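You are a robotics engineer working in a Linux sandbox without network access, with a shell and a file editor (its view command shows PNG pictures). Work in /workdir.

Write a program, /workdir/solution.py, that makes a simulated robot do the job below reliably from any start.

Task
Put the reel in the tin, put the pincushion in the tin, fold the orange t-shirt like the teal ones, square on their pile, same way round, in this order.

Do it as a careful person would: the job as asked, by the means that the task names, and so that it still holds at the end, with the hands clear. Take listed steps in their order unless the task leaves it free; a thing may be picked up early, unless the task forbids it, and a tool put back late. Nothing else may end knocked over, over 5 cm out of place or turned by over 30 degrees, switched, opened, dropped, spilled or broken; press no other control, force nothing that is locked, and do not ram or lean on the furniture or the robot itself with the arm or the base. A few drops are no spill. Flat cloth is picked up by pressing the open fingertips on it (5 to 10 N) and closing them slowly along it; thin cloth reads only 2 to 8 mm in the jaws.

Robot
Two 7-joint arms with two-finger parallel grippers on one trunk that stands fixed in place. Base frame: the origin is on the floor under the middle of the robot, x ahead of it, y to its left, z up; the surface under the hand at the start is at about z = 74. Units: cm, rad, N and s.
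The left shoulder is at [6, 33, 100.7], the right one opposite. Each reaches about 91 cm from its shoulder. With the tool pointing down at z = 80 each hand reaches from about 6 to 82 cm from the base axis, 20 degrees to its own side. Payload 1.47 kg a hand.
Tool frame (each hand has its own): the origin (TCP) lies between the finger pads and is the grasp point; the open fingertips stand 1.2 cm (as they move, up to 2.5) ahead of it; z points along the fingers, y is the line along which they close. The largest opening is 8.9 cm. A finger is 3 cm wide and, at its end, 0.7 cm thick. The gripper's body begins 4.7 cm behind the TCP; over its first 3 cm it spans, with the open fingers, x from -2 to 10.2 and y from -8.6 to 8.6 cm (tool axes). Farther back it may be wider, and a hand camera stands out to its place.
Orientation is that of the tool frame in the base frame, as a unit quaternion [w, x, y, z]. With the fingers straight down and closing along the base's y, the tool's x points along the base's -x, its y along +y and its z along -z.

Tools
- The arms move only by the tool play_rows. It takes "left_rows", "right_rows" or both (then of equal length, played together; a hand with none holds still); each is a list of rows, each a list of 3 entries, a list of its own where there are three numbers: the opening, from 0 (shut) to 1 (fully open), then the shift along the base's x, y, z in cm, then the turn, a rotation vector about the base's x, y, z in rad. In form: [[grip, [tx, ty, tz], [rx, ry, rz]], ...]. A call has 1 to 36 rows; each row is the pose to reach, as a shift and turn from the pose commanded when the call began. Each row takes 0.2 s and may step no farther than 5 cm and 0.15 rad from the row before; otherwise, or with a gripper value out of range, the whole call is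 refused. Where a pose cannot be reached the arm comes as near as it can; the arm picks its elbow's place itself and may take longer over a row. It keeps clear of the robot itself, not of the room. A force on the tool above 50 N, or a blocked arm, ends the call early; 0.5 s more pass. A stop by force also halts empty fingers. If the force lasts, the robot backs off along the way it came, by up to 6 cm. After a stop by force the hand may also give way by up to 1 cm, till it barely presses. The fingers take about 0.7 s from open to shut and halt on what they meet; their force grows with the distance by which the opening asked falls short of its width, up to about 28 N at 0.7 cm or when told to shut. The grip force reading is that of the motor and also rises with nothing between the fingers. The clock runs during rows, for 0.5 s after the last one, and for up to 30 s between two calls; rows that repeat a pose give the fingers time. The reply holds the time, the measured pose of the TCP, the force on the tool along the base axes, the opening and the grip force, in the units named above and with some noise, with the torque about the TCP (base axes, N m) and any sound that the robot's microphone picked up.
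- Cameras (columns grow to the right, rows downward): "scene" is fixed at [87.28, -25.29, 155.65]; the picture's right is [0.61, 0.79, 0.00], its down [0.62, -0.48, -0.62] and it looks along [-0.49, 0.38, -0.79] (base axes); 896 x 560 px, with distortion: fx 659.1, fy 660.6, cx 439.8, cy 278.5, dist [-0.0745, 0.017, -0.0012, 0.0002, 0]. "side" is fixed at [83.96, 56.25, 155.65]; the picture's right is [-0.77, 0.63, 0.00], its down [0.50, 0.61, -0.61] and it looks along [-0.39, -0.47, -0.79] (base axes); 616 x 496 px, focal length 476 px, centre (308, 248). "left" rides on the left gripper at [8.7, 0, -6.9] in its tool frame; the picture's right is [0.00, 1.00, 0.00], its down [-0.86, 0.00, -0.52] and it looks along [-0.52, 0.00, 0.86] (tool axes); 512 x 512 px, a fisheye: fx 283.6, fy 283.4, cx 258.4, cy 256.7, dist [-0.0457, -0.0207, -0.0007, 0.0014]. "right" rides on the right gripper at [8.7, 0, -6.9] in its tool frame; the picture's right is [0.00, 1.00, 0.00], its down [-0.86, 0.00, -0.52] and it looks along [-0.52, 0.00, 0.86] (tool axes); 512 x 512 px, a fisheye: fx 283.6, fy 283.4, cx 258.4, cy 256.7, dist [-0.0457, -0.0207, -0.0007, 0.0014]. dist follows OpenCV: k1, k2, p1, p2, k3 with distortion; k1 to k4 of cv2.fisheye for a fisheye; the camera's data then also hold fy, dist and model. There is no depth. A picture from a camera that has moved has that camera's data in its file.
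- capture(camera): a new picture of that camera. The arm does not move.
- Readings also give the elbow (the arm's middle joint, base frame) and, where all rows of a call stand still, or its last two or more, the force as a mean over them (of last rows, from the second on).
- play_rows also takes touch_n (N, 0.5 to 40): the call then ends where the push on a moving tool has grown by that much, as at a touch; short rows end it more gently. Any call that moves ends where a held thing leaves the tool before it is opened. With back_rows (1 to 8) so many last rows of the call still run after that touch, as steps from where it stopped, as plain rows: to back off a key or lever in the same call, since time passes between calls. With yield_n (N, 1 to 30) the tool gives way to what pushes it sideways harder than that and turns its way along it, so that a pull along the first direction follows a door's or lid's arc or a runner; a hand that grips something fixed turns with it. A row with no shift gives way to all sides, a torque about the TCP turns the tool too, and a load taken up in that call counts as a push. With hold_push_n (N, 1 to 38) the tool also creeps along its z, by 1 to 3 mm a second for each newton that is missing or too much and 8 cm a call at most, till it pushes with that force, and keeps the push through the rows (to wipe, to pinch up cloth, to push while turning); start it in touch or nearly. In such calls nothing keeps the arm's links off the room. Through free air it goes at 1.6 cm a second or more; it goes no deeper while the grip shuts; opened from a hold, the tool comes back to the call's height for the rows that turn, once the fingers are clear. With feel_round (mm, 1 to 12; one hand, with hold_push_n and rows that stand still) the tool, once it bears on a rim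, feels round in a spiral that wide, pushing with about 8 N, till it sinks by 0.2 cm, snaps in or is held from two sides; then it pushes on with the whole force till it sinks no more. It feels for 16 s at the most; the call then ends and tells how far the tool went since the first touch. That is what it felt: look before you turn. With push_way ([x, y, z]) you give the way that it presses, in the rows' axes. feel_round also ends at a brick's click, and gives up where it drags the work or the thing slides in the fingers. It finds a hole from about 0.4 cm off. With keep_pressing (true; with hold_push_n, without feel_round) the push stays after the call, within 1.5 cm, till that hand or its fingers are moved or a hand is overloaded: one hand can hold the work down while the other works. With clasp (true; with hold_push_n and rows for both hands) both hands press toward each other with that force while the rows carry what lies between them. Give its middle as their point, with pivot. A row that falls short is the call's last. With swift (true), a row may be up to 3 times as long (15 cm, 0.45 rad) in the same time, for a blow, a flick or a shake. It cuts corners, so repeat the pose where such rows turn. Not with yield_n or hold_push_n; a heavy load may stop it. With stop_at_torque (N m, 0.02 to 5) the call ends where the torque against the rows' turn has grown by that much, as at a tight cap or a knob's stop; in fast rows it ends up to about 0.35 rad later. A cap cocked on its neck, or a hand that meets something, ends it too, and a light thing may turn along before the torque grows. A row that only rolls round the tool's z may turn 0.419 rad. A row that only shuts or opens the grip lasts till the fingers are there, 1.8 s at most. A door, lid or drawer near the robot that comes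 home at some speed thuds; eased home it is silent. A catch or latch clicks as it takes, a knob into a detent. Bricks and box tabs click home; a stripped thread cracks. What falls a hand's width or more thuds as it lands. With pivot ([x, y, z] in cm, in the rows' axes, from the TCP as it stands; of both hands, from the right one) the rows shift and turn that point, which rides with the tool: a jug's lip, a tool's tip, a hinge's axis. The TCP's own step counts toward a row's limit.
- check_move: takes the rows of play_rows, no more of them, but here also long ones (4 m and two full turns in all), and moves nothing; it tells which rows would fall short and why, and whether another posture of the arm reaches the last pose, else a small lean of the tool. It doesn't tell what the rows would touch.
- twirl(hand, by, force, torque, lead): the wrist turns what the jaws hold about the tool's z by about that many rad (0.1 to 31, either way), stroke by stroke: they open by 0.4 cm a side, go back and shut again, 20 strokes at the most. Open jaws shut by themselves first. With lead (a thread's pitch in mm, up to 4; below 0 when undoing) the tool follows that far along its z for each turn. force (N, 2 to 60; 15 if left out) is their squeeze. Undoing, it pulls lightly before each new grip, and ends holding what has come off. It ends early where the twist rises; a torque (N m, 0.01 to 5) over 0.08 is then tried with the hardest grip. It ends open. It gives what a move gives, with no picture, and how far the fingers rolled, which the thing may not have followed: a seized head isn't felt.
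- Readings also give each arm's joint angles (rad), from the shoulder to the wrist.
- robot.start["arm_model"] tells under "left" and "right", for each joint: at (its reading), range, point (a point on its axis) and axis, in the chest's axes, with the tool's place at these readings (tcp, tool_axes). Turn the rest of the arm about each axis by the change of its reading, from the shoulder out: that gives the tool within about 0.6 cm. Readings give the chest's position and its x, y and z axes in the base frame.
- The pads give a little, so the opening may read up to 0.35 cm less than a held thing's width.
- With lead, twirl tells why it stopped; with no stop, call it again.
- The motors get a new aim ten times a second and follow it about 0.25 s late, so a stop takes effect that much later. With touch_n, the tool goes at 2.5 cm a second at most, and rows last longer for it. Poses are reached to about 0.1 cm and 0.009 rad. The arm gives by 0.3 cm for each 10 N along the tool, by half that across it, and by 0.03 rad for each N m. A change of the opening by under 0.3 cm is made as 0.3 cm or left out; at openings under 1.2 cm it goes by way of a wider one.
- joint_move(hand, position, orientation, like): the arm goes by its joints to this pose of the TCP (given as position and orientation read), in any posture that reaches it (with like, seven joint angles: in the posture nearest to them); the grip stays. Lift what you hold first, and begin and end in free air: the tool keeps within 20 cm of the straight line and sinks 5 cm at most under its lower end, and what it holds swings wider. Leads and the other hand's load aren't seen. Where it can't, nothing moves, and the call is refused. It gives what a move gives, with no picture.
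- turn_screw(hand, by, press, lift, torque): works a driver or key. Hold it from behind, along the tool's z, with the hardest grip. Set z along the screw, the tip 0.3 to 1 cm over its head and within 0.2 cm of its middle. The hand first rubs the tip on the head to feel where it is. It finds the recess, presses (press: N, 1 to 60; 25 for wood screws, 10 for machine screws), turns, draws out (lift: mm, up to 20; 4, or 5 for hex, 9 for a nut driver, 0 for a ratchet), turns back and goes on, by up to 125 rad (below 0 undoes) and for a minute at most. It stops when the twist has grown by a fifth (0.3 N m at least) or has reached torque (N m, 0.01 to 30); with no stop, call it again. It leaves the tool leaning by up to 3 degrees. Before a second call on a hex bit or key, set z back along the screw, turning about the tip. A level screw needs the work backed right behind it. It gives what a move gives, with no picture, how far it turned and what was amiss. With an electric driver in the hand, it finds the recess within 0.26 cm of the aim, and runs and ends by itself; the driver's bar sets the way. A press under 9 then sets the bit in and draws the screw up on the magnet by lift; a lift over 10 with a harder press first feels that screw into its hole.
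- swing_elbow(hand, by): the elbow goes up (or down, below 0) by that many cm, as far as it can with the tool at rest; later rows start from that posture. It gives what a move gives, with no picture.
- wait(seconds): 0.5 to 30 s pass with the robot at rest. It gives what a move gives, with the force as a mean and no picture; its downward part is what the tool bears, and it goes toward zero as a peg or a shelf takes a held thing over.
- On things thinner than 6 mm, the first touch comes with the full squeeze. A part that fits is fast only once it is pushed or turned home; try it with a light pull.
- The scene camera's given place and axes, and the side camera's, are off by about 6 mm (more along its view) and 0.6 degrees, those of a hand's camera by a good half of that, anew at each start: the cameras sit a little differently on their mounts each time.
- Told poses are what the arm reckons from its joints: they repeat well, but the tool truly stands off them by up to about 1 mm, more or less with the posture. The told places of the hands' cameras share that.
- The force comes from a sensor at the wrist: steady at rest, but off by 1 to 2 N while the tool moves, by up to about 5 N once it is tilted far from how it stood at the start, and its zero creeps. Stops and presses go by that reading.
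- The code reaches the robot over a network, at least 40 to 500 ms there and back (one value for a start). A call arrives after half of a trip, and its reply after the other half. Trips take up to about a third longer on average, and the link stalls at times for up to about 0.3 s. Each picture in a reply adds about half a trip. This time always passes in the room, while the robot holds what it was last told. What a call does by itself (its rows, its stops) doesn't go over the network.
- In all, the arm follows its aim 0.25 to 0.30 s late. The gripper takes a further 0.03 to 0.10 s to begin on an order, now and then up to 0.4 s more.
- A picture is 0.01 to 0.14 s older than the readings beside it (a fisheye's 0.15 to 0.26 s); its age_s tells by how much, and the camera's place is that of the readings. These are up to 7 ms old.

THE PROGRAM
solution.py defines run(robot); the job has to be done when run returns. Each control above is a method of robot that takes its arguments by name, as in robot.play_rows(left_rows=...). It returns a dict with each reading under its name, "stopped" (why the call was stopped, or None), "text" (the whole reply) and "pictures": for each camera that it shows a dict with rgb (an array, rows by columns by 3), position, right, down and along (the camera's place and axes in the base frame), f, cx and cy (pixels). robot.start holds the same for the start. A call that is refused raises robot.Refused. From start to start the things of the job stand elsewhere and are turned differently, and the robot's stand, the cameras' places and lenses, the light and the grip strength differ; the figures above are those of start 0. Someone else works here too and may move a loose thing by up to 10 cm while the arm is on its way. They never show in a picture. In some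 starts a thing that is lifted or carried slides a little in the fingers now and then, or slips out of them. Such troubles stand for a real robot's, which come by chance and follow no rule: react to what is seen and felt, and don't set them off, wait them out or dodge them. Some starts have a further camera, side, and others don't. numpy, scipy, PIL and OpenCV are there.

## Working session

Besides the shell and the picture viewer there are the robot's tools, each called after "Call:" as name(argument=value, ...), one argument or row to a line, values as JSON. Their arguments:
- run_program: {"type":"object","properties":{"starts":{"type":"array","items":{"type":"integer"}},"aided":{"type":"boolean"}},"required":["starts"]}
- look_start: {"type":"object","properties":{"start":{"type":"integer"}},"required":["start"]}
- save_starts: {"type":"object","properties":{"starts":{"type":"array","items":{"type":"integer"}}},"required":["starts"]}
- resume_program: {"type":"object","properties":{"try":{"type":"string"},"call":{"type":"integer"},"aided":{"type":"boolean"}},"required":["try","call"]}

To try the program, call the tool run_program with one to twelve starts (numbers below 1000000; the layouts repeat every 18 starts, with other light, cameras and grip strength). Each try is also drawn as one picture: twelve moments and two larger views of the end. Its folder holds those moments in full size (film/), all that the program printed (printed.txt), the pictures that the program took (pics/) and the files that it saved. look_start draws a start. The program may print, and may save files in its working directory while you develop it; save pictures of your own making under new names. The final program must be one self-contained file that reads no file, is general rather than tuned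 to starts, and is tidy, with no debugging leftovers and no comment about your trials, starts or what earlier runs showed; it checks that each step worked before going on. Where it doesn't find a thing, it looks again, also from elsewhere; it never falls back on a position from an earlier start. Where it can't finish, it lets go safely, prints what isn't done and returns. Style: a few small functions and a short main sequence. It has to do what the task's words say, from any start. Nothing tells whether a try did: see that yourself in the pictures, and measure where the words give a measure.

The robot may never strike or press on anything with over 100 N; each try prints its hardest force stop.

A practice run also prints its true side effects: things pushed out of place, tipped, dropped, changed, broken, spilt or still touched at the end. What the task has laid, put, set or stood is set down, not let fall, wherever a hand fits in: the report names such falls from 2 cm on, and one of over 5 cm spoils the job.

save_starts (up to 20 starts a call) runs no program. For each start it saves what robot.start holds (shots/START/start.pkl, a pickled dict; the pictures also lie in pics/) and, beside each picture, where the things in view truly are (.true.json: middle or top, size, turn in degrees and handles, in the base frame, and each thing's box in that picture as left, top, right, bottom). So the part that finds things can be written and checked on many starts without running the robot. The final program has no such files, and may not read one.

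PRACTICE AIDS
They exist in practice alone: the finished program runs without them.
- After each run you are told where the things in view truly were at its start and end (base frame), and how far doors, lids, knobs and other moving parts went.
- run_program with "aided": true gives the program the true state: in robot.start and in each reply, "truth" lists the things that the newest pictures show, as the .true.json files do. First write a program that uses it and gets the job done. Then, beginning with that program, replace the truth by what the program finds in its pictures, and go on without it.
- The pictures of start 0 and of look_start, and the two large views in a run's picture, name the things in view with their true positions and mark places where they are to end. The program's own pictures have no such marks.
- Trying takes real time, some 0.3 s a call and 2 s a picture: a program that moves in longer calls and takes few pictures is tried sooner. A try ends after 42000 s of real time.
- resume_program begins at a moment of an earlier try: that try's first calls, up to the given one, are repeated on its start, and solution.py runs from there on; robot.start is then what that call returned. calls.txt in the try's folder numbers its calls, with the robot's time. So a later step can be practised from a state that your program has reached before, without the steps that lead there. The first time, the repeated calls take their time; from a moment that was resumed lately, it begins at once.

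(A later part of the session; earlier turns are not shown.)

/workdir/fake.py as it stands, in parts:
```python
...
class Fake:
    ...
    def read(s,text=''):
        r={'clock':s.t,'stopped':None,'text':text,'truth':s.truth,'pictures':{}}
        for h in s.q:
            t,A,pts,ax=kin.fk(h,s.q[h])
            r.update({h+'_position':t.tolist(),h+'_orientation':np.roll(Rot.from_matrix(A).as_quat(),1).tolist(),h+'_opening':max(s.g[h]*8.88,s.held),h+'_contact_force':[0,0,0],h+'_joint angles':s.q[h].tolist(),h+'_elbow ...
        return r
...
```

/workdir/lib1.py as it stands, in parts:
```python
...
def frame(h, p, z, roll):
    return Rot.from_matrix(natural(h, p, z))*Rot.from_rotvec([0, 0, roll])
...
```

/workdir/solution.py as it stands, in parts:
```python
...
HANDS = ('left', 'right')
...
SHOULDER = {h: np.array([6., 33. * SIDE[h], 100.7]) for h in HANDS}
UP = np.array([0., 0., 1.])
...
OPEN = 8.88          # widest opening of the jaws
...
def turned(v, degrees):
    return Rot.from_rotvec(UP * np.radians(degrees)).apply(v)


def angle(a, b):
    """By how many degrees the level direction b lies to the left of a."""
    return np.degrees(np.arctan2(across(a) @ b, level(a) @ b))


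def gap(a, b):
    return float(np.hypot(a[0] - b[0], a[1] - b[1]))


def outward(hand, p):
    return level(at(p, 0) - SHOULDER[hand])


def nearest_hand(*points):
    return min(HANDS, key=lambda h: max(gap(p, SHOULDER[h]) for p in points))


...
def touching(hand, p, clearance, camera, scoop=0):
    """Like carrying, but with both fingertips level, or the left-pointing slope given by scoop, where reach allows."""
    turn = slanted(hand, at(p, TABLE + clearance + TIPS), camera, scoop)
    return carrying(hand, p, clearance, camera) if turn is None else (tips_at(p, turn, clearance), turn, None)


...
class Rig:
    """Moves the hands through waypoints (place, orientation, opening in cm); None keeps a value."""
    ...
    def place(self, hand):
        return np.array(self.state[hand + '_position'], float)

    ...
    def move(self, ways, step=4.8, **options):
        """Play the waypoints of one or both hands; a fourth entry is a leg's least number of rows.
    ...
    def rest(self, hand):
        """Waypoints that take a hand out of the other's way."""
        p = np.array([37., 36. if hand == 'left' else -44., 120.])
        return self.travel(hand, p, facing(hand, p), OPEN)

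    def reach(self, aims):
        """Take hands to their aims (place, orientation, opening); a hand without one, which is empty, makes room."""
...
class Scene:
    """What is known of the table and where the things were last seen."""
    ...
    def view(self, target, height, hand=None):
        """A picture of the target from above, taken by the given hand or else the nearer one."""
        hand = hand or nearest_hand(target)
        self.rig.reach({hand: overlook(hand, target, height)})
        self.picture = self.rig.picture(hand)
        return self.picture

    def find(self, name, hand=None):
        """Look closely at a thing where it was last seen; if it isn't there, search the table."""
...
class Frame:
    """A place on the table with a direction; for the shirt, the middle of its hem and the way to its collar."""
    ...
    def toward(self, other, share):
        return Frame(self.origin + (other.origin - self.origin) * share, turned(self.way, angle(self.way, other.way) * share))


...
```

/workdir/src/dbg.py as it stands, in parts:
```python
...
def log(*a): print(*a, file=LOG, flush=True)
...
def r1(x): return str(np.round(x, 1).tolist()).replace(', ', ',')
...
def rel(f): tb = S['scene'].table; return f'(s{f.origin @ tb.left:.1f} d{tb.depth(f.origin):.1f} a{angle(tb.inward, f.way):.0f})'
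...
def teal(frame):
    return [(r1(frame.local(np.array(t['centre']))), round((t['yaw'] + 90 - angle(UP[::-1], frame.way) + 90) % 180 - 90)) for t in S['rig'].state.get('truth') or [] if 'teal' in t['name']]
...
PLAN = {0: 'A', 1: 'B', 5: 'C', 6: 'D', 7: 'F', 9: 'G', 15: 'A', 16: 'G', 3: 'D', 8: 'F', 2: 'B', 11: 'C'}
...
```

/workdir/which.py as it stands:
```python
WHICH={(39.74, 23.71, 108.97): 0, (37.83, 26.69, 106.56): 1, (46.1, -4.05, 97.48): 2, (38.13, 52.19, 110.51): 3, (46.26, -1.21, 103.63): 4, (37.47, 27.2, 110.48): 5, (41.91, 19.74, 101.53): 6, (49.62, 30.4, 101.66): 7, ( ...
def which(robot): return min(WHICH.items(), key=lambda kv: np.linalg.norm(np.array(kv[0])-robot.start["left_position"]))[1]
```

View /workdir/view/m.png

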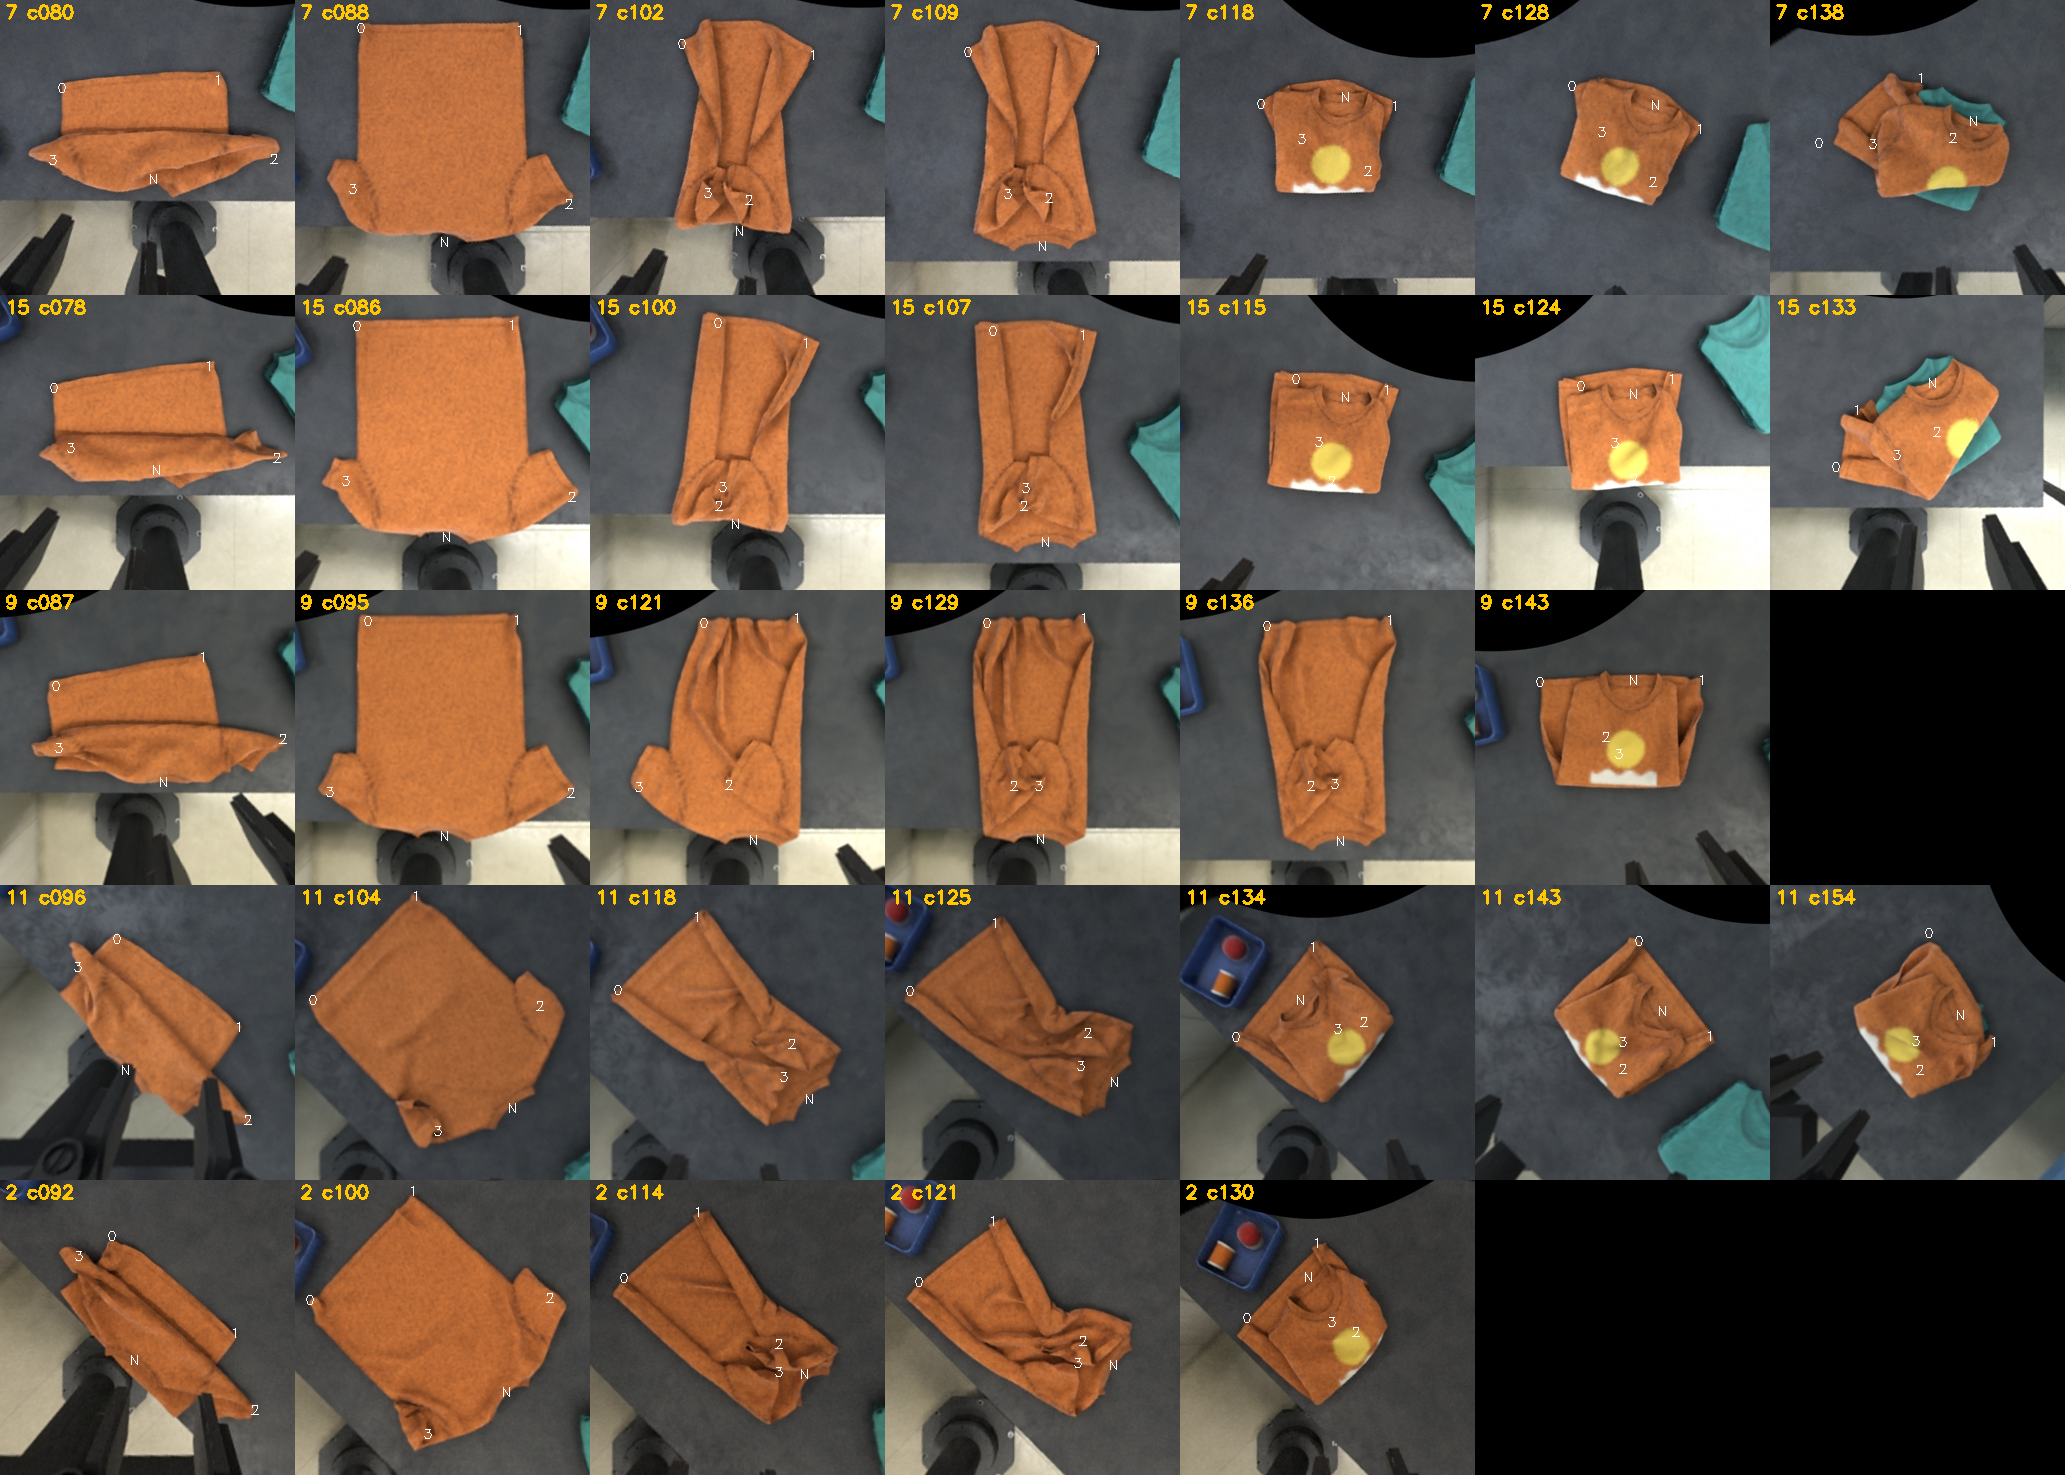

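```bash
cd /workdir
mkdir -p old/src014 && cp src/*.py old/src014/ && cat > exp.py <<'EOF'

def press_slide(rig, here, there, top, force, jaws=OPEN, step=2):
    hand = nearest_hand(here.origin, there.origin)
    far = max(here, there, key=lambda frame: gap(frame.origin, SHOULDER[hand]))
    camera = angle(far.way, outward(hand, far.origin))
    def pose(frame, clearance):
        p, turn, _ = touching(hand, frame.origin, top + clearance, turned(frame.way, camera))
        return p + 1.2 * turn.apply(UP), turn, jaws
    rig.reach({hand: pose(here, 6)})
    free = rig.force(hand)[2]
    rig.move({hand: pose(here, 2)})
    low = pose(here, 0)[0]
    rig.move({hand: (low - .9 * UP, None, None)}, step=.5, touch_n=3)
    clearance = rig.place(hand)[2] - low[2] - (force - rig.force(hand)[2] + free) / 22
    count = 2 + int(gap(here.origin, there.origin) / 6 + abs(angle(here.way, there.way)) / 25)
    rig.move({hand: [pose(here.toward(there, share), clearance) for share in np.linspace(0, 1, count)]}, step=step)
    log('M force', r1(rig.force(hand)), 'clear', r1(clearance))
    rig.move({hand: (rig.place(hand) + 6 * UP, None, None)})

def run(robot):
    rig = Rig(robot); scene = Scene(rig); i = which(robot)
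    force = {0: 6, 1: 12, 6: 20, 16: 9}[i]
    p = scene.find('pile'); home = Frame(p.middle, p.way); log('M start', rel(home), teal(home))
    goal = Frame(home.origin + np.array([-14, -6, 0]), turned(home.way, -25))
    for a, b in ((home, goal), (goal, home)):
        press_slide(rig, a, b, 4.2, force)
        scene.view(b.origin, 40); log('M moved', force, teal(b))
    rig.move({hand: rig.rest(hand) for hand in HANDS})
EOF
cat > build.sh <<'EOF'
#!/bin/bash
# build.sh exp|res|dbg|final
cd /workdir
if [ "$1" = exp ]; then cat src/[a-z]_*.py which.py src/dbg.py exp.py > solution.py
elif [ "$1" = res ]; then cat src/[a-z]_*.py which.py src/dbg.py res.py exp.py > solution.py; rm -rf claims; mkdir claims; chmod 777 claims
elif [ "$1" = dbg ]; then cat src/[a-z]_*.py which.py src/dbg.py > solution.py
else cat src/[a-z]_*.py > solution.py; fi
python3 -c "import ast;ast.parse(open('/workdir/solution.py').read())"
EOF
./build.sh exp; cat res.py
```

```text
# ---- resume harness
import os
def T(rig):
    rig.picture('scene'); t = shirt_truth(rig)
    return (np.array(t['own_corners']), np.array(t['neck'])) if t else (None, None)
def claim():
    if os.environ.get('VAR'): return int(os.environ['VAR'])
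    for k in range(99):
        try: os.mkdir(f'/workdir/claims/{k}'); return k
        except FileExistsError: pass
def known_scene(rig, layout):
    o = pickle.load(open('/workdir/layouts.pkl','rb'))[layout]
    scene = Scene.__new__(Scene); scene.rig = rig; scene.picture = None
    tb = scene.table = Table.__new__(Table); tb.inward = o['inward']; tb.near = o['near']; tb.left = across(tb.inward)
    scene.last = {n: Thing(*o[n]) for n in ('tin','pile')}; scene.last['shirt'] = None
    return scene
```

Call:
run_program(
  starts=[0,1,6,16],
  aided=true,
)

```text
start 0: the program ran to its end; ended at 41 s after 21 calls; force stops 0; side effects: none; picture: runs/015_start0/film.png
truly, at the start (base frame, cm): reel middle [50.7, 7.6, 75.5], turned -60.0 degrees; mending tin top [57.6, 35.3, 74.4], turned -57.0 degrees; pincushion middle [48.1, -13.1, 75.6], turned 76.0 degrees; orange t-shirt middle [64.8, -6.5, 76.6], its own corners (two of the hem, then the upper outer ends) [[66.3, -7.7, 74.1], [64.6, -1.2, 74.1], [63.5, 2.9, 74.5], [69.1, -15.4, 74.1]], the middle of its top edge [67.9, 4.5, 74.1], 24% lying open; tin middle [57.6, 35.3, 75.7], turned -57.0 degrees
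truly, at the end (base frame, cm): reel middle [50.7, 7.6, 75.5], turned -60.0 degrees; mending tin top [57.6, 35.3, 74.4], turned -57.0 degrees; pincushion middle [48.1, -13.1, 75.6], turned 76.0 degrees; orange t-shirt middle [64.8, -6.5, 76.6], its own corners (two of the hem, then the upper outer ends) [[66.3, -7.7, 74.1], [64.6, -1.2, 74.1], [63.5, 2.9, 74.5], [69.1, -15.4, 74.1]], the middle of its top edge [67.9, 4.5, 74.1], 24% lying open

start 1: the program ran to its end; ended at 32 s after 21 calls; force stops 0; side effects: none; picture: runs/015_start1/film.png
truly, at the start (base frame, cm): reel middle [49.8, 26.4, 75.5], turned -36.0 degrees; mending tin top [59.5, 43.6, 74.4], turned -48.0 degrees; pincushion middle [53.9, -17.9, 75.6], turned 157.0 degrees; orange t-shirt middle [59.5, 6.0, 76.6], its own corners (two of the hem, then the upper outer ends) [[61.1, 4.9, 74.1], [59.1, 11.3, 74.1], [57.8, 15.3, 74.5], [64.3, -2.7, 74.1]], the middle of its top edge [62.2, 17.2, 74.1], 23% lying open; tin middle [59.5, 43.6, 75.7], turned -48.0 degrees
truly, at the end (base frame, cm): reel middle [49.8, 26.4, 75.5], turned -36.0 degrees; mending tin top [59.5, 43.6, 74.4], turned -48.0 degrees; pincushion middle [53.9, -17.9, 75.6], turned 157.0 degrees; orange t-shirt middle [59.5, 6.0, 76.6], its own corners (two of the hem, then the upper outer ends) [[61.1, 4.9, 74.1], [59.1, 11.3, 74.1], [57.8, 15.3, 74.5], [64.3, -2.7, 74.1]], the middle of its top edge [62.2, 17.2, 74.1], 23% lying open

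start 6: the program ran to its end; ended at 44 s after 21 calls; force stops 0; side effects: none; picture: runs/015_start6/film.png
truly, at the start (base frame, cm): reel middle [56.4, 30.9, 75.5], turned 159.0 degrees; mending tin top [53.6, 16.2, 74.4], turned -92.0 degrees; pincushion middle [60.6, -36.5, 75.6], turned -68.0 degrees; orange t-shirt middle [68.4, -8.5, 76.6], its own corners (two of the hem, then the upper outer ends) [[70.0, -9.5, 74.1], [67.8, -3.2, 74.1], [66.5, 0.8, 74.5], [73.3, -17.1, 74.1]], the middle of its top edge [70.8, 2.7, 74.1], 24% lying open; tin middle [53.6, 16.2, 75.7], turned -92.0 degrees
truly, at the end (base frame, cm): reel middle [56.4, 30.9, 75.5], turned 159.0 degrees; mending tin top [53.6, 16.2, 74.4], turned -92.0 degrees; pincushion middle [54.0, -35.4, 75.6], turned -101.0 degrees; orange t-shirt middle [68.4, -8.5, 76.6], its own corners (two of the hem, then the upper outer ends) [[70.0, -9.5, 74.1], [67.8, -3.2, 74.1], [66.5, 0.8, 74.5], [73.3, -17.1, 74.1]], the middle of its top edge [70.8, 2.7, 74.1], 24% lying open

start 16: the program ran to its end; ended at 35 s after 21 calls; force stops 0; side effects: none; picture: runs/015_start16/film.png
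truly, at the start (base frame, cm): reel middle [55.1, 12.6, 75.5], turned -108.0 degrees; mending tin top [65.4, 29.3, 74.4], turned -125.0 degrees; pincushion middle [56.0, -23.0, 75.6], turned 177.0 degrees; orange t-shirt middle [70.6, -17.8, 76.6], its own corners (two of the hem, then the upper outer ends) [[72.5, -18.0, 74.1], [67.7, -13.3, 74.1], [64.7, -10.3, 74.5], [78.9, -23.2, 74.1]], the middle of its top edge [67.7, -6.6, 74.1], 24% lying open; tin middle [65.4, 29.3, 75.7], turned -125.0 degrees
truly, at the end (base frame, cm): reel middle [55.1, 12.6, 75.5], turned -108.0 degrees; mending tin top [65.4, 29.3, 74.4], turned -125.0 degrees; pincushion middle [56.0, -23.0, 75.6], turned 177.0 degrees; orange t-shirt middle [70.6, -17.8, 76.6], its own corners (two of the hem, then the upper outer ends) [[72.5, -18.0, 74.1], [67.7, -13.3, 74.1], [64.7, -10.3, 74.5], [78.9, -23.2, 74.1]], the middle of its top edge [67.7, -6.6, 74.1], 24% lying open
```

```bash
cd /workdir; for s in 0 1 6 16; do grep '^M' runs/015_start$s/log.txt | cut -c3-200; done
```

```text
start (s-37.2 d36.1 a34) [('[-0.2,-0.2]', 0), ('[0.6,-1.2]', -3)]
force [0.5,0.4,1.0] clear -0.3
moved 6 [('[2.7,-0.6]', 10), ('[4.1,-0.8]', 7)]
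force [0.1,-1.3,1.8] clear -0.3
moved 6 [('[0.3,-0.6]', -1), ('[1.0,-1.7]', -3)]
start (s-34.5 d35.3 a26) [('[-0.4,0.5]', 0), ('[0.5,-0.5]', -3)]
force [1.7,0.3,2.5] clear -0.7
moved 12 [('[0.7,0.5]', -1), ('[1.9,-0.2]', -3)]
force [-2.3,-0.5,3.3] clear -0.6
moved 12 [('[-0.9,0.3]', -6), ('[0.2,-0.5]', -9)]
start (s-36.6 d36.1 a-11) [('[0.3,-0.8]', 0), ('[1.3,-1.9]', -3)]
force [0.4,0.0,3.9] clear -0.7
moved 20 [('[0.8,0.1]', 4), ('[1.5,-0.4]', 1)]
force [-3.3,-1.4,6.6] clear -0.9
moved 20 [('[0.7,-0.4]', 3), ('[1.9,-1.7]', 0)]
start (s-38.7 d35.7 a-16) [('[0.1,-0.0]', 0), ('[1.1,-0.9]', -3)]
force [0.7,0.6,2.7] clear -0.5
moved 9 [('[1.2,0.8]', 2), ('[1.9,0.2]', -1)]
force [-0.9,-1.2,2.6] clear -0.6
moved 9 [('[0.1,-0.7]', -6), ('[0.9,-1.2]', -9)]
```

```bash
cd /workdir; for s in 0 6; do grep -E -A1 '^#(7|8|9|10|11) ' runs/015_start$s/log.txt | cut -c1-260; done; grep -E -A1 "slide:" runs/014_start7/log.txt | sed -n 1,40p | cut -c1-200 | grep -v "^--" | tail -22
```

```text
#7 play_ 5 ['press_slide:1463', 'run:1480'] t=14.4 r=34 R[77.9,-36.4,85.6] F[-0.1,-0.2,-0.1] o=8.88 e=-34 q=[-0.0,1.0,-0.1,1.0,0.1,1.1,-0.0]
#8 play_ 1 ['press_slide:1465', 'run:1480'] t=15.7 r=38 R[77.9,-36.5,81.3] F[0.1,-0.4,-0.7] o=8.88 e=-34 q=[-0.0,1.0,-0.1,1.0,0.1,1.0,-0.0]
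#9 play_ 6 ['press_slide:1467', 'run:1480'] t=18.0 r=43 R[78.1,-36.5,79.4] F[-0.1,-0.1,0.4] o=8.88 e=-34 q=[-0.0,1.0,-0.1,1.0,0.1,1.0,-0.0]
   TEXT ["stopped in row 6 (right hand): the force on the tool changed by as much as was asked; the commanded pose now lies on the row's line, as far along as the tool got"]
#10 play_ 9 ['press_slide:1470', 'run:1480'] t=20.7 r=56 R[64.1,-42.5,79.3] F[0.5,0.4,1.0] o=8.88 e=-34 q=[-0.0,0.6,-0.2,1.7,0.1,0.8,0.2]
M force [0.5,0.4,1.0] clear -0.3
#11 play_ 2 ['press_slide:1472', 'run:1480'] t=22.1 r=61 R[64.1,-42.5,85.2] F[-0.2,0.3,-0.2] o=8.88 e=-34 q=[-0.0,0.5,-0.2,1.7,0.1,1.0,0.2]
#12 play_ 5 ['run:1481'] t=24.8 r=66 R[56.7,-41.2,105.8] F[-0.4,-0.2,0.2] o=8.88 e=-34 q=[0.0,-0.0,-0.2,1.8,-0.0,1.2,0.0]
#7 play_ 5 ['press_slide:1463', 'run:1480'] t=15.5 r=34 R[78.5,-35.8,85.4] F[-0.1,-0.2,0.0] o=8.89 e=-33 q=[0.0,0.9,-0.1,1.0,0.1,1.0,-0.0]
#8 play_ 1 ['press_slide:1465', 'run:1480'] t=17.6 r=38 R[78.5,-36.0,81.3] F[-0.3,0.0,-0.3] o=8.89 e=-34 q=[-0.0,1.0,-0.1,0.9,0.1,1.1,-0.0]
#9 play_ 6 ['press_slide:1467', 'run:1480'] t=19.7 r=43 R[78.6,-35.9,79.6] F[-0.3,-0.4,0.4] o=8.89 e=-33 q=[-0.0,1.1,-0.1,0.9,0.1,1.0,-0.0]
   TEXT ["stopped in row 6 (right hand): the force on the tool changed by as much as was asked; the commanded pose now lies on the row's line, as far along as the tool got"]
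#10 play_ 9 ['press_slide:1470', 'run:1480'] t=22.6 r=58 R[64.8,-41.8,79.0] F[0.4,0.0,3.9] o=8.93 e=-34 q=[-0.0,0.6,-0.2,1.7,0.1,0.8,0.2]
M force [0.4,0.0,3.9] clear -0.7
#11 play_ 2 ['press_slide:1472', 'run:1480'] t=24.7 r=66 R[64.7,-41.8,84.8] F[-0.1,0.1,0.0] o=8.89 e=-34 q=[0.0,0.5,-0.2,1.7,0.1,0.9,0.2]
#12 play_ 5 ['run:1481'] t=26.8 r=70 R[57.2,-40.7,106.0] F[-0.1,0.0,0.7] o=8.89 e=-34 q=[0.0,0.0,-0.2,1.8,0.0,1.2,0.0]
#103 play_ 8 ['slide:1083', 'place_strip:1218'] t=181.1 r=2864 L[62.9,17.6,81.3] F[0.4,-0.3,0.7] o=8.88 e=28 q=[0.2,0.6,0.0,1.7,-0.0,0.9,-0.1]
#104 play_ 1 ['slide:1085', 'place_strip:1218'] t=182.1 r=2886 L[62.8,17.7,77.0] F[0.3,-0.4,-0.1] o=8.88 e=28 q=[0.2,0.7,0.0,1.7,-0.0,0.8,-0.1]
#105 play_ 5 ['slide:1087', 'place_strip:1218'] t=183.7 r=2961 L[63.0,17.6,76.0] F[0.2,-0.4,2.5] o=8.88 e=28 q=[0.2,0.7,0.0,1.7,-0.0,0.8,-0.1]
   TEXT ["stopped in row 5 (left hand): the force on the tool changed by as much as was asked; the commanded pose now lies on the row's line, as far along as the tool got"]
#106 play_ 7 ['slide:1090', 'place_strip:1218'] t=185.8 r=3053 L[71.5,15.0,75.9] F[-0.9,0.4,4.5] o=8.88 e=26 q=[0.3,1.0,0.0,1.2,-0.0,1.0,0.0]
#107 play_ 2 ['slide:1091', 'place_strip:1218'] t=187.1 r=3085 L[71.5,15.0,81.8] F[0.2,0.0,0.4] o=8.88 e=26 q=[0.3,0.9,0.0,1.1,-0.0,1.1,0.0]
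M slide (s17.1 d20.7 a174) (s14.3 d29.6 a-180)
#121 play_ 13 ['slide:1083', 'put_on_pile:1316'] t=221.0 r=3411 L[70.7,15.8,81.2] F[0.3,-0.3,-0.2] o=8.88 e=29 q=[0.1,0.9,0.3,1.2,-0.2,1.1,0.4] R[36.9,-43.9,120.0] F[0.2,0.0,-0.1] o=8.88 e=-42 q=[-2.5
#122 swing 0 ['raise_elbow:253', 'slide:1083'] t=222.1 r=3414 R[37.0,-44.0,120.0] F[-0.1,-0.1,-0.1] o=8.88 e=-40 q=[-2.7,0.5,2.6,1.7,-0.2,1.8,0.3]
   TEXT ['right hand out of reach, approached as far as the arm can: row 1']
#123 play_ 1 ['slide:1085', 'put_on_pile:1316'] t=223.0 r=3428 L[70.8,15.9,77.6] F[0.1,-0.3,1.5] o=8.88 e=29 q=[0.1,0.9,0.3,1.2,-0.2,1.0,0.4]
#124 play_ 6 ['slide:1087', 'put_on_pile:1316'] t=224.4 r=3486 L[70.7,15.9,76.6] F[0.2,-0.1,2.4] o=8.88 e=29 q=[0.1,0.9,0.2,1.2,-0.2,1.0,0.4]
   TEXT ["stopped in row 4 (left hand): the force on the tool changed by as much as was asked; the commanded pose now lies on the row's line, as far along as the tool got"]
#125 play_ 7 ['slide:1090', 'put_on_pile:1316'] t=226.5 r=3648 L[78.6,11.4,76.8] F[-0.2,0.6,3.1] o=8.88 e=28 q=[0.1,1.1,0.3,1.0,-0.3,0.8,0.1]
#126 play_ 2 ['slide:1091', 'put_on_pile:1316'] t=227.8 r=3703 L[78.6,11.3,82.6] F[0.3,0.0,0.4] o=8.88 e=28 q=[0.1,1.0,0.3,1.0,-0.3,0.9,0.1]
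M slide (s15.3 d28.5 a-1) (s10.5 d36.8 a-20)
```

```bash
cd /workdir && grep -n -A26 "def fold_side" old/exp009.py old/src013/*.py | cut -d- -f3- | cut -c1-190 | head -70; grep -E -A1 "^#(8[3-9]|9[0-6]) " runs/014_start0/log.txt | grep -v "^--" | cut -c1-230
```

```text
old/exp009.py:98:def fold_sides(rig, scene, lane, V):
    cloth, rim = look_at_shirt(scene, lane.spot(22, 0)); oc, nk = T(rig)
    frame = fit(HALF, rim, Frame((oc[0]+oc[1])/2, nk-(oc[0]+oc[1])/2))
    res = np.percentile(abs(outside(HALF, frame.local(rim))), [50,80,95])
    log('FLAT', lane.local(frame.hem).round(1), (frame.way@lane.left).round(2), 'corners', frame.local(oc).round(1).tolist(), 'neck', frame.local(nk).round(1), 'res', res.round(1))
    if frame.local(nk)[0] < 34: raise Failed('flap not out')
    for kind, sg in zip(V[2], (-1,1,-1,1) if V[2]=='SSHH' else (-1,-1,1,1)):
        q = frame.local(oc); S = kind == 'S'; a, e = q[(3 if sg<0 else 2) if S else (0 if sg<0 else 1)]
        if e*sg < 11: log('ALREADY IN', kind, a, e); continue
        if S: fold_over(rig, frame, a, e, 9.2+(abs(e)-25.5)/2*0, V)
        else: fold_over(rig, frame, a+2, e, V[3]-(16-abs(e))/2, V)
        cloth, rim = look_at_shirt(scene, frame.spot(22, 0), nearest_hand(frame.spot(20, sg*6)), height=40); oc, nk = T(rig); log('AFTER', kind, frame.local(oc).round(1).tolist(), oc[:,2], f
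    return frame, cloth
def fold_across(rig, scene, frame, cloth, V):
    late(); q = frame.local(cloth); mid = [(lambda y:(y.max()+y.min())/2)(q[abs(q[:,0]-a)<2][:,1]) for a in (8,33)]
    way = level(frame.spot(33,mid[1])-frame.spot(8,mid[0])); frame = Frame(frame.spot(8,mid[0])-8*way, way)
    q = frame.local(cloth); frame = Frame(frame.spot(q[abs(q[:,1])<3][:,0].min(),0), way); q = frame.local(cloth)
    log('STRIP', frame.hem.round(1), way.round(2), q[:,0].max(), [np.ptp(q[abs(q[:,0]-a)<1][:,1]).round(1) for a in (3,12,21,30,37)])
    if V[4] == 'H':
        start, end, d = frame.spot(2.2, 0), frame.spot(39-2.2-1, 0), way; h = nearest_hand(start, end)
        def turn_at(p, s): return (s == 0 and squared(h, p, -way, -way)) or squared(h, p, -way, outward(h,p), 15) or facing(h,p)
        ok = pinch(rig, {h: (start, turn_at(start+5*UP, 0), 0*UP)}, 6.)
    else:
        start, end, d = frame.spot(35.5, 0), frame.spot(4, 0), -way; h = nearest_hand(start, end); cam = beside(h, start, way)
        def turn_at(p, s): return squared(h, p, cam, outward(h,p)) or facing(h,p)
        ok = pinch(rig, {h: (start, turn_at(start+5*UP, 0), d)}, 6.)
    log('cross pinch', ok, rig.opening(h)); T(rig)
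#83 play_ 10 ['turn_in:1160', 'fold_side:1169'] t=176.3 r=2404 R[44.3,-3.6,77.6] F[-0.2,0.6,0.5] o=0.24 e=-28 q=[0.1,0.4,0.5,2.2,-0.3,0.6,0.9]
#84 play_ 6 ['let_go:894', 'turn_in:1161'] t=178.9 r=2550 R[44.4,-7.2,86.5] F[-0.2,-0.2,-0.1] o=3.24 e=-30 q=[-0.0,0.1,0.6,2.2,-0.1,0.8,0.6]
M side [34.0,-24.3]
#85 pic c085_scene ['snap:1418', 'fold_side:1169'] [[[78.6, 4.9, 74.6], [80.7, -16.1, 74.6], [47.4, -26.4, 74.3], [44.0, -5.3, 75.9]], [40.3, -3.1, 70.6], 0.74, 76.5]
#86 play_ 8 ['pinch:874', 'turn_in:1151'] t=182.0 r=2577 R[49.6,-26.3,81.3] F[-0.3,-0.1,-0.2] o=4.88 e=-33 q=[-0.2,0.2,0.4,2.3,-0.1,0.6,0.2]
#87 play_ 3 ['pinch:876', 'turn_in:1151'] t=183.6 r=2595 R[49.6,-26.2,76.5] F[0.1,0.0,3.9] o=4.92 e=-34 q=[-0.2,0.3,0.4,2.4,-0.2,0.5,0.3]
#88 play_ 4 ['pinch:881', 'turn_in:1151'] t=185.4 r=2677 R[49.7,-24.0,76.7] F[0.0,-2.3,10.3] o=0.36 e=-34 q=[-0.2,0.3,0.4,2.3,-0.2,0.5,0.4]
M grip True [0.36]
#89 play_ 11 ['turn_in:1160', 'fold_side:1169'] t=188.5 r=2813 R[45.6,1.1,77.6] F[0.0,-0.3,0.2] o=0.36 e=-26 q=[0.2,0.5,0.5,2.0,-0.4,0.7,0.9]
#90 play_ 6 ['let_go:894', 'turn_in:1161'] t=191.0 r=2919 R[45.4,4.6,86.7] F[0.1,0.2,0.1] o=3.16 e=-26 q=[0.3,0.4,0.6,1.9,-0.3,0.9,0.9]
M side [32.5,25.3]
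#91 pic c091_scene ['snap:1418', 'fold_side:1169'] [[[78.5, 4.7, 74.6], [75.1, -15.6, 74.9], [43.3, 2.8, 75.5], [43.8, -4.5, 75.4]], [40.2, -2.6, 70.6], 0.53, 76.8]
#92 play_ 7 ['look_at_shirt:762', 'see_strip:1174'] t=194.0 r=2943 R[50.9,-5.3,111.9] F[-0.3,0.5,-0.7] o=3.16 e=-30 q=[0.0,0.1,0.6,1.6,-0.0,1.4,0.0]
#93 pic c093_right ['look_at_shirt:762', 'see_strip:1174'] [[[78.5, 4.7, 74.6], [75.1, -15.6, 74.9], [43.3, 2.8, 75.5], [43.8, -4.5, 75.4]], [40.3, -2.6, 70.6], 0.53, 76.8]
M strip t194 (s-4.5 d38.7 a175) [9.3,10.3,7.3,9.2,10.5] [11.6,11.5,10.9,10.1,10.2] L [40.9,40.0,42.0]
#94 play_ 8 ['slide:1083', 'place_strip:1218'] t=198.4 r=2956 R[62.5,-2.4,81.3] F[-0.1,0.2,-0.1] o=8.88 e=-26 q=[0.2,0.8,0.4,1.4,-0.4,1.0,0.3]
#95 play_ 1 ['slide:1085', 'place_strip:1218'] t=199.7 r=2974 R[62.5,-2.5,77.1] F[-0.2,0.0,-0.4] o=8.88 e=-26 q=[0.2,0.9,0.4,1.4,-0.4,1.0,0.4]
#96 play_ 6 ['slide:1087', 'place_strip:1218'] t=201.7 r=3049 R[62.6,-2.4,76.0] F[0.0,0.1,1.8] o=8.88 e=-26 q=[0.2,0.9,0.4,1.4,-0.4,0.9,0.4]
   TEXT ["stopped in row 6 (right hand): the force on the tool changed by as much as was asked; the commanded pose now lies on the row's line, as far along as the tool got"]
```

```bash
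cd /workdir && grep -A17 "^def fold_over" old/exp009.py | cut -c1-220; grep -A14 "^VAR" old/exp009.py | cut -c1-200 | head -8; for s in 0 1 2 3 5 6 7 8 9 11 15 16; do grep -B1 "TEXT" runs/014_start$s/log.txt | grep -v "^--" | paste - - | grep -v "changed by as much" | sed -E "s/ t=.*TEXT//; s/play_ [0-9]+ //" | cut -c1-210 | sed "s/^/$s /"; done | head -50
```

```text
def fold_over(rig, frame, along, edge, fold, V):
    late(); g = V[5]; d = -np.sign(edge)*frame.left; w = abs(edge)-fold
    start = frame.spot(along, edge)+g*d; end = frame.spot(along, edge)+d*(2*w-g-1.3); h = nearest_hand(start, end)
    log('FOLD', h, np.round([along, edge, fold], 1))
    def turn_at(p, s): return Rot.from_rotvec(across(d)*np.radians(40*s*(V[1]==2)))*(upright(h,p,d) or facing(h,p))
    for k in range(2):
        if pinch(rig, {h: (start, turn_at(start+6*UP, 0), d)}, g+1.5+k): break
        log('PINCH MISSED'); start = start+d*1.
    W = arc(start, end, turn_at, 1.9 if V[1]==2 else 1.5); p, R, _ = W[-1]
    rig.move({h: W}, step=3.6); T(rig); W = [(None,None,3.5)]
    if V[1] == 1: W += [(p+d*4+UP*.3,None,None,2), (p+d*4+UP*8,None,None)]
    elif V[1] == 0: W += [(p+UP*8,None,None)]
    else: W += [(p-R.apply(UP)*3+d*2,None,None),(p+d*5+UP*9,None,None)]
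    rig.move({h: W}, step=3.6)
def fold_sides(rig, scene, lane, V):
    cloth, rim = look_at_shirt(scene, lane.spot(22, 0)); oc, nk = T(rig)
    frame = fit(HALF, rim, Frame((oc[0]+oc[1])/2, nk-(oc[0]+oc[1])/2))
    res = np.percentile(abs(outside(HALF, frame.local(rim))), [50,80,95])
VAR = { # pull, release, order, xf, cross, g
 0:('drape',1,'SHSH',7.6,'H',3.), 1:('drape',2,'SSHH',8.6,'C',3.), 5:('drape',0,'SHSH',7.6,'H',2.2), 12:('direct',1,'HSHS',8.6,'C',3.),
 15:('drape',2,'SHSH',7.6,'H',2.2), 7:('direct',0,'SSHH',8.6,'C',3.), 16:('drape',1,'SSHH',7.6,'H',2.2), 8:('slant',1,'SHSH',7.6,'C',3.),
 14:('drape',2,'SSHH',8.6,'H',3.), 2:('slant',1,'SHSH',8.6,'H',2.2), 11:('drape',2,'SHSH',8.6,'C',3.), 4:('zigzag',1,'SSHH',7.6,'H',3.)}
def T(rig):
    rig.picture('scene'); t = shirt_truth(rig)
    if t is None:
        for c in ('right','left'):
0 #103 ['pinch:881', 'fold_across:1238'] ['stops so far: 1, the hardest at 50 N', 'stopped in row 4 (right hand): the force on the tool passed its limit at 50 N (the readings are from after the stop); the command
0 #104 ['let_go:894', 'pinch:883'] ['stops so far: 1, the hardest at 50 N']
0 #105 ['look_at_shirt:762', 'see_strip:1174'] ['stops so far: 1, the hardest at 50 N']
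0 #107 ['pinch:874', 'fold_across:1238'] ['stops so far: 1, the hardest at 50 N']
0 #108 ['pinch:876', 'fold_across:1238'] ['stops so far: 1, the hardest at 50 N']
0 #109 ['pinch:881', 'fold_across:1238'] ['stops so far: 1, the hardest at 50 N']
0 #110 ['fold_across:1240', 'fold:1257'] ['stops so far: 1, the hardest at 50 N']
0 #111 ['let_go:894', 'fold_across:1241'] ['stops so far: 1, the hardest at 50 N']
0 #112 ['look_at_shirt:762', 'see_bundle:1247'] ['stops so far: 1, the hardest at 50 N']
0 #114 ['find:570', 'put_on_pile:1312'] ['stops so far: 1, the hardest at 50 N']
0 #116 ['slide:1083', 'put_on_pile:1316'] ['stops so far: 1, the hardest at 50 N']
0 #117 ['slide:1085', 'put_on_pile:1316'] ['stops so far: 1, the hardest at 50 N']
0 #119 ['slide:1090', 'put_on_pile:1316'] ['stops so far: 1, the hardest at 50 N']
0 #120 ['slide:1091', 'put_on_pile:1316'] ['stops so far: 1, the hardest at 50 N']
0 #121 ['look_at_shirt:762', 'see_bundle:1247'] ['stops so far: 1, the hardest at 50 N']
0 #123 ['find:570', 'put_on_pile:1312'] ['stops so far: 1, the hardest at 50 N']
0 #125 ['pinch:874', 'draw_onto_pile:1294'] ['stops so far: 1, the hardest at 50 N']
0 #126 swing 0 ['raise_elbow:253', 'pinch:874'] ['right hand out of reach, approached as far as the arm can: row 1', 'stops so far: 1, the hardest at 50 N']
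0 #127 ['pinch:876', 'draw_onto_pile:1294'] ['stops so far: 1, the hardest at 50 N']
0 #128 ['pinch:881', 'draw_onto_pile:1294'] ['stops so far: 1, the hardest at 50 N']
0 #129 ['draw_onto_pile:1302', 'put_on_pile:1318'] ['stops so far: 1, the hardest at 50 N']
0 #130 ['let_go:894', 'draw_onto_pile:1303'] ['stops so far: 1, the hardest at 50 N']
0 #132 ['look_at_shirt:762', 'check_pile:1324'] ['stops so far: 1, the hardest at 50 N']
0 #135 ['find:570', 'return_tin:852'] ['stops so far: 1, the hardest at 50 N']
0 #137 ['run:1368', 'run:1454'] ['stops so far: 1, the hardest at 50 N']
2 #123 swing 0 ['raise_elbow:253', 'pinch:874'] ['right hand out of reach, approached as far as the arm can: row 1']
2 #129 swing 0 ['raise_elbow:253', 'look_at_shirt:762'] ['left hand out of reach, approached as far as the arm can: row 1']
3 #86 swing 0 ['raise_elbow:253', 'look_at_shirt:762'] ['right hand out of reach, approached as far as the arm can: row 1']
3 #122 swing 0 ['raise_elbow:253', 'look_at_shirt:762'] ['right hand out of reach, approached as far as the arm can: row 1']
3 #127 swing 0 ['raise_elbow:253', 'slide:1083'] ['right hand out of reach, approached as far as the arm can: row 1']
3 #146 swing 0 ['raise_elbow:253', 'find:570'] ['right hand out of reach, approached as far as the arm can: row 1']
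5 #109 swing 0 ['raise_elbow:253', 'pinch:874'] ['right hand out of reach, approached as far as the arm can: row 1']
6 #78 swing 0 ['raise_elbow:253', 'look_at_shirt:762'] ['left hand out of reach, approached as far as the arm can: row 1']
7 #111 swing 0 ['raise_elbow:253', 'pinch:874'] ['right hand out of reach, approached as far as the arm can: row 1']
7 #117 swing 0 ['raise_elbow:253', 'look_at_shirt:762'] ['right hand out of reach, approached as far as the arm can: row 1']
7 #122 swing 0 ['raise_elbow:253', 'slide:1083'] ['right hand out of reach, approached as far as the arm can: row 1']
7 #141 swing 0 ['raise_elbow:253', 'find:570'] ['right hand out of reach, approached as far as the arm can: row 1']
9 #108 swing 0 ['raise_elbow:253', 'pinch:874'] ['left hand out of reach, approached as far as the arm can: row 1']
11 #127 swing 0 ['raise_elbow:253', 'pinch:874'] ['right hand out of reach, approached as far as the arm can: row 1']
11 #133 swing 0 ['raise_elbow:253', 'look_at_shirt:762'] ['left hand out of reach, approached as far as the arm can: row 1']
11 #147 swing 0 ['raise_elbow:253', 'pinch:874'] ['right hand out of reach, approached as far as the arm can: row 1']
15 #109 swing 0 ['raise_elbow:253', 'pinch:874'] ['right hand out of reach, approached as far as the arm can: row 1']
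15 #126 swing 0 ['raise_elbow:253', 'pinch:874'] ['right hand out of reach, approached as far as the arm can: row 1']
16 #115 swing 0 ['raise_elbow:253', 'look_at_shirt:762'] ['right hand out of reach, approached as far as the arm can: row 1']
16 #116 swing 0 ['raise_elbow:253', 'look_at_shirt:762'] ['left hand out of reach, approached as far as the arm can: row 1']
16 #119 swing 0 ['raise_elbow:253', 'pinch:874'] ['right hand out of reach, approached as far as the arm can: row 1']
16 #138 swing 0 ['raise_elbow:253', 'find:565'] ['right hand out of reach, approached as far as the arm can: row 1']
16 #145 swing 0 ['raise_elbow:253', 'take_flap:934'] ['right hand out of reach, approached as far as the arm can: row 1']
16 #157 swing 0 ['raise_elbow:253', 'look_at_shirt:762'] ['right hand out of reach, approached as far as the arm can: row 1']
16 #158 swing 0 ['raise_elbow:253', 'look_at_shirt:762'] ['left hand out of reach, approached as far as the arm can: row 1']
```

```bash
cd /workdir && grep -E "AFTER|FLAT|STRIP" runs/009_start{0,1,7,12,15,16,8}/log.txt | sed 's#runs/009_start##; s#/log.txt##' | cut -c1-170; grep -n "VAR" old/exp009.py | cut -c1-420 | head -3
```

```text
0:FLAT [ 0.4 -0.3] -0.01 corners [[0.8, -13.9], [1.7, 15.5], [38.6, 15.5], [34.5, -15.3]] neck [41.5  0.6] res [0.4 0.9 3.2]
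0:AFTER S [[3.4, -15.7], [1.7, 15.5], [38.5, 15.8], [33.8, -6.0]] [74.2 74.2 74.1 77.5] [40.5  1.7]
0:AFTER H [[4.4, -2.0], [1.9, 15.8], [38.4, 15.8], [33.8, -6.8]] [74.9 74.5 74.1 77.5] [40.7  1.6]
0:AFTER S [[4.9, -1.3], [4.5, 16.7], [38.7, 6.9], [33.8, -7.3]] [74.9 74.8 75.6 77.5] [40.3  0.3]
0:AFTER H [[4.5, -1.6], [5.3, 3.0], [38.6, 8.0], [33.8, -7.3]] [74.9 75.7 75.5 77.5] [40.5  0.4]
0:STRIP [80.6 -4.2 74. ] [-1.   -0.04  0.  ] 40.59764098143528 [np.float64(18.4), np.float64(20.6), np.float64(22.1), np.float64(23.1), np.float64(23.3)]
1:FLAT [-0.1 -0.1] 0.0 corners [[0.8, -15.2], [1.5, 14.2], [34.9, 22.7], [34.7, -14.1]] neck [41.4  1.1] res [0.5 1.5 2.7]
1:AFTER S [[2.1, -15.8], [1.5, 13.8], [34.8, 23.0], [35.5, -10.2]] [74.2 74.2 75.1 76.5] [41.5  2.1]
1:AFTER S [[2.1, -15.8], [1.2, 9.6], [34.9, -2.0], [35.5, -10.2]] [74.2 75.8 76.1 76.5] [41.4  2.3]
1:AFTER H [[1.6, -7.0], [1.6, 10.0], [34.8, -2.1], [34.5, -10.2]] [74.2 75.8 76.  76. ] [41.6  1.9]
1:STRIP [81.5  4.6 74. ] [-0.99  0.13  0.  ] 41.90666042507324 [np.float64(21.1), np.float64(22.6), np.float64(23.1), np.float64(25.3), np.float64(26.2)]
7:FLAT [-0.1 -0.2] -0.01 corners [[1.0, -15.1], [1.4, 14.8], [33.9, 24.7], [35.2, -21.5]] neck [42.3  0.9] res [0.4 1.3 1.9]
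7:AFTER S [[1.2, -8.4], [1.4, 14.7], [33.9, 24.7], [35.2, -1.1]] [74.7 74.7 74.4 76.1] [42.2  1.1]
7:AFTER S [[1.7, -8.5], [1.1, 8.7], [34.0, -1.9], [35.5, 0.4]] [74.7 75.9 76.  75.3] [42.1  2.9]
7:STRIP [82.1 16.5 74. ] [-1.   -0.04  0.  ] 42.98160582352706 [np.float64(22.7), np.float64(21.9), np.float64(20.4), np.float64(19.4), np.float64(19.2)]
12:FLAT [-0.1 -0.3] 0.0 corners [[0.4, -14.6], [0.3, 14.5], [31.5, 22.3], [30.5, -19.8]] neck [42.1 -0.4] res [0.4 1.1 1.9]
12:AFTER H [[1.2, -4.1], [0.2, 14.5], [31.5, 22.3], [30.0, -20.2]] [75.3 75.2 74.2 74.2] [42.1 -0.8]
12:AFTER S [[1.4, -3.6], [0.2, 14.5], [31.5, 22.3], [29.3, 0.1]] [75.8 75.2 74.2 76.2] [42.  -0.8]
12:AFTER H [[1.2, -7.5], [-1.2, 4.8], [28.1, 23.5], [28.3, -0.1]] [75.8 74.2 74.4 76.2] [41.2  0.8]
12:AFTER S [[1.2, -7.6], [-1.1, 5.3], [28.2, -3.7], [28.6, -2.8]] [75.6 74.1 76.9 75.7] [41.1  0.7]
12:STRIP [83.9  5.5 74. ] [-1.   -0.01  0.  ] 44.15341773795172 [np.float64(19.2), np.float64(22.2), np.float64(22.2), np.float64(20.6), np.float64(18.8)]
15:FLAT [-0.2 -0.3] 0.0 corners [[2.0, -14.4], [1.4, 15.0], [37.7, 18.3], [35.9, -15.9]] neck [42.  -0.1] res [0.4 1.4 3.4]
15:AFTER S [[2.4, -12.8], [1.5, 15.0], [37.7, 18.4], [36.3, -4.3]] [76.2 74.4 74.1 76.7] [41.6  0.6]
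15:AFTER H [[3.1, -2.2], [2.0, 15.9], [37.7, 18.4], [36.0, -4.7]] [74.9 74.4 74.1 76.7] [41.9  0.2]
15:AFTER S [[3.2, -2.0], [4.7, 17.3], [37.7, 3.0], [36.0, -4.7]] [75.  74.2 75.9 76.7] [41.6 -0.1]
15:AFTER H [[3.5, -3.0], [4.8, 4.6], [37.4, 2.4], [36.0, -4.8]] [75.  76.2 75.7 76.6] [41.6 -0.1]
15:STRIP [86.5  7.4 74. ] [-1. -0.  0.] 42.60156818713331 [np.float64(17.8), np.float64(19.6), np.float64(21.0), np.float64(20.8), np.float64(20.0)]
16:FLAT [-0.2  0.5] -0.01 corners [[0.3, -14.8], [0.8, 14.5], [36.9, 19.2], [34.2, -21.1]] neck [42.3  0.1] res [0.2 1.3 2.4]
16:AFTER S [[0.3, -7.9], [0.9, 14.5], [36.9, 19.2], [33.4, 1.8]] [75.6 75.  74.9 76. ] [42.2  0.2]
16:AFTER S [[0.4, -7.9], [3.5, 15.1], [37.1, 0.6], [33.1, -0.4]] [75.6 75.2 75.8 75.1] [42.  0.]
16:AFTER H [[0.5, -7.9], [3.2, 1.2], [37.0, 0.7], [33.1, -0.4]] [75.6 75.4 75.8 75.1] [42.  0.]
16:STRIP [82.2 -6.1 74. ] [-1.  0.  0.] 42.401599986279635 [np.float64(19.8), np.float64(20.6), np.float64(20.2), np.float64(19.6), np.float64(19.6)]
8:FLAT [2.3 1.1] -0.19 corners [[1.2, -15.2], [2.2, 15.1], [35.3, 22.0], [36.0, -13.6]] neck [39.2  1.3] res [0.5 1.2 3.2]
8:AFTER S [[3.1, -16.2], [2.1, 15.0], [35.2, 22.2], [36.2, -7.3]] [74.2 75.  73.4 76.2] [37.9  2. ]
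8:AFTER H [[3.8, -0.8], [1.6, 14.4], [35.0, 22.4], [35.4, -9.1]] [75.1 75.1 73.7 76.1] [38.3  2.2]
8:AFTER S [[4.3, -0.4], [2.5, 10.1], [35.4, -2.2], [35.0, -11.2]] [75.  76.5 76.1 76.1] [39.6 -1.1]
8:STRIP [83.7 25.3 74. ] [-0.93  0.37  0.  ] 42.289393223154725 [np.float64(20.5), np.float64(20.2), np.float64(20.3), np.float64(22.9), np.float64(22.4)]
1:VAR = { # pull, release, order, xf, cross, g
14:    rig = Rig(robot); w = which(robot); V = VAR.get(w, VAR[0]); log('variant', V)
```

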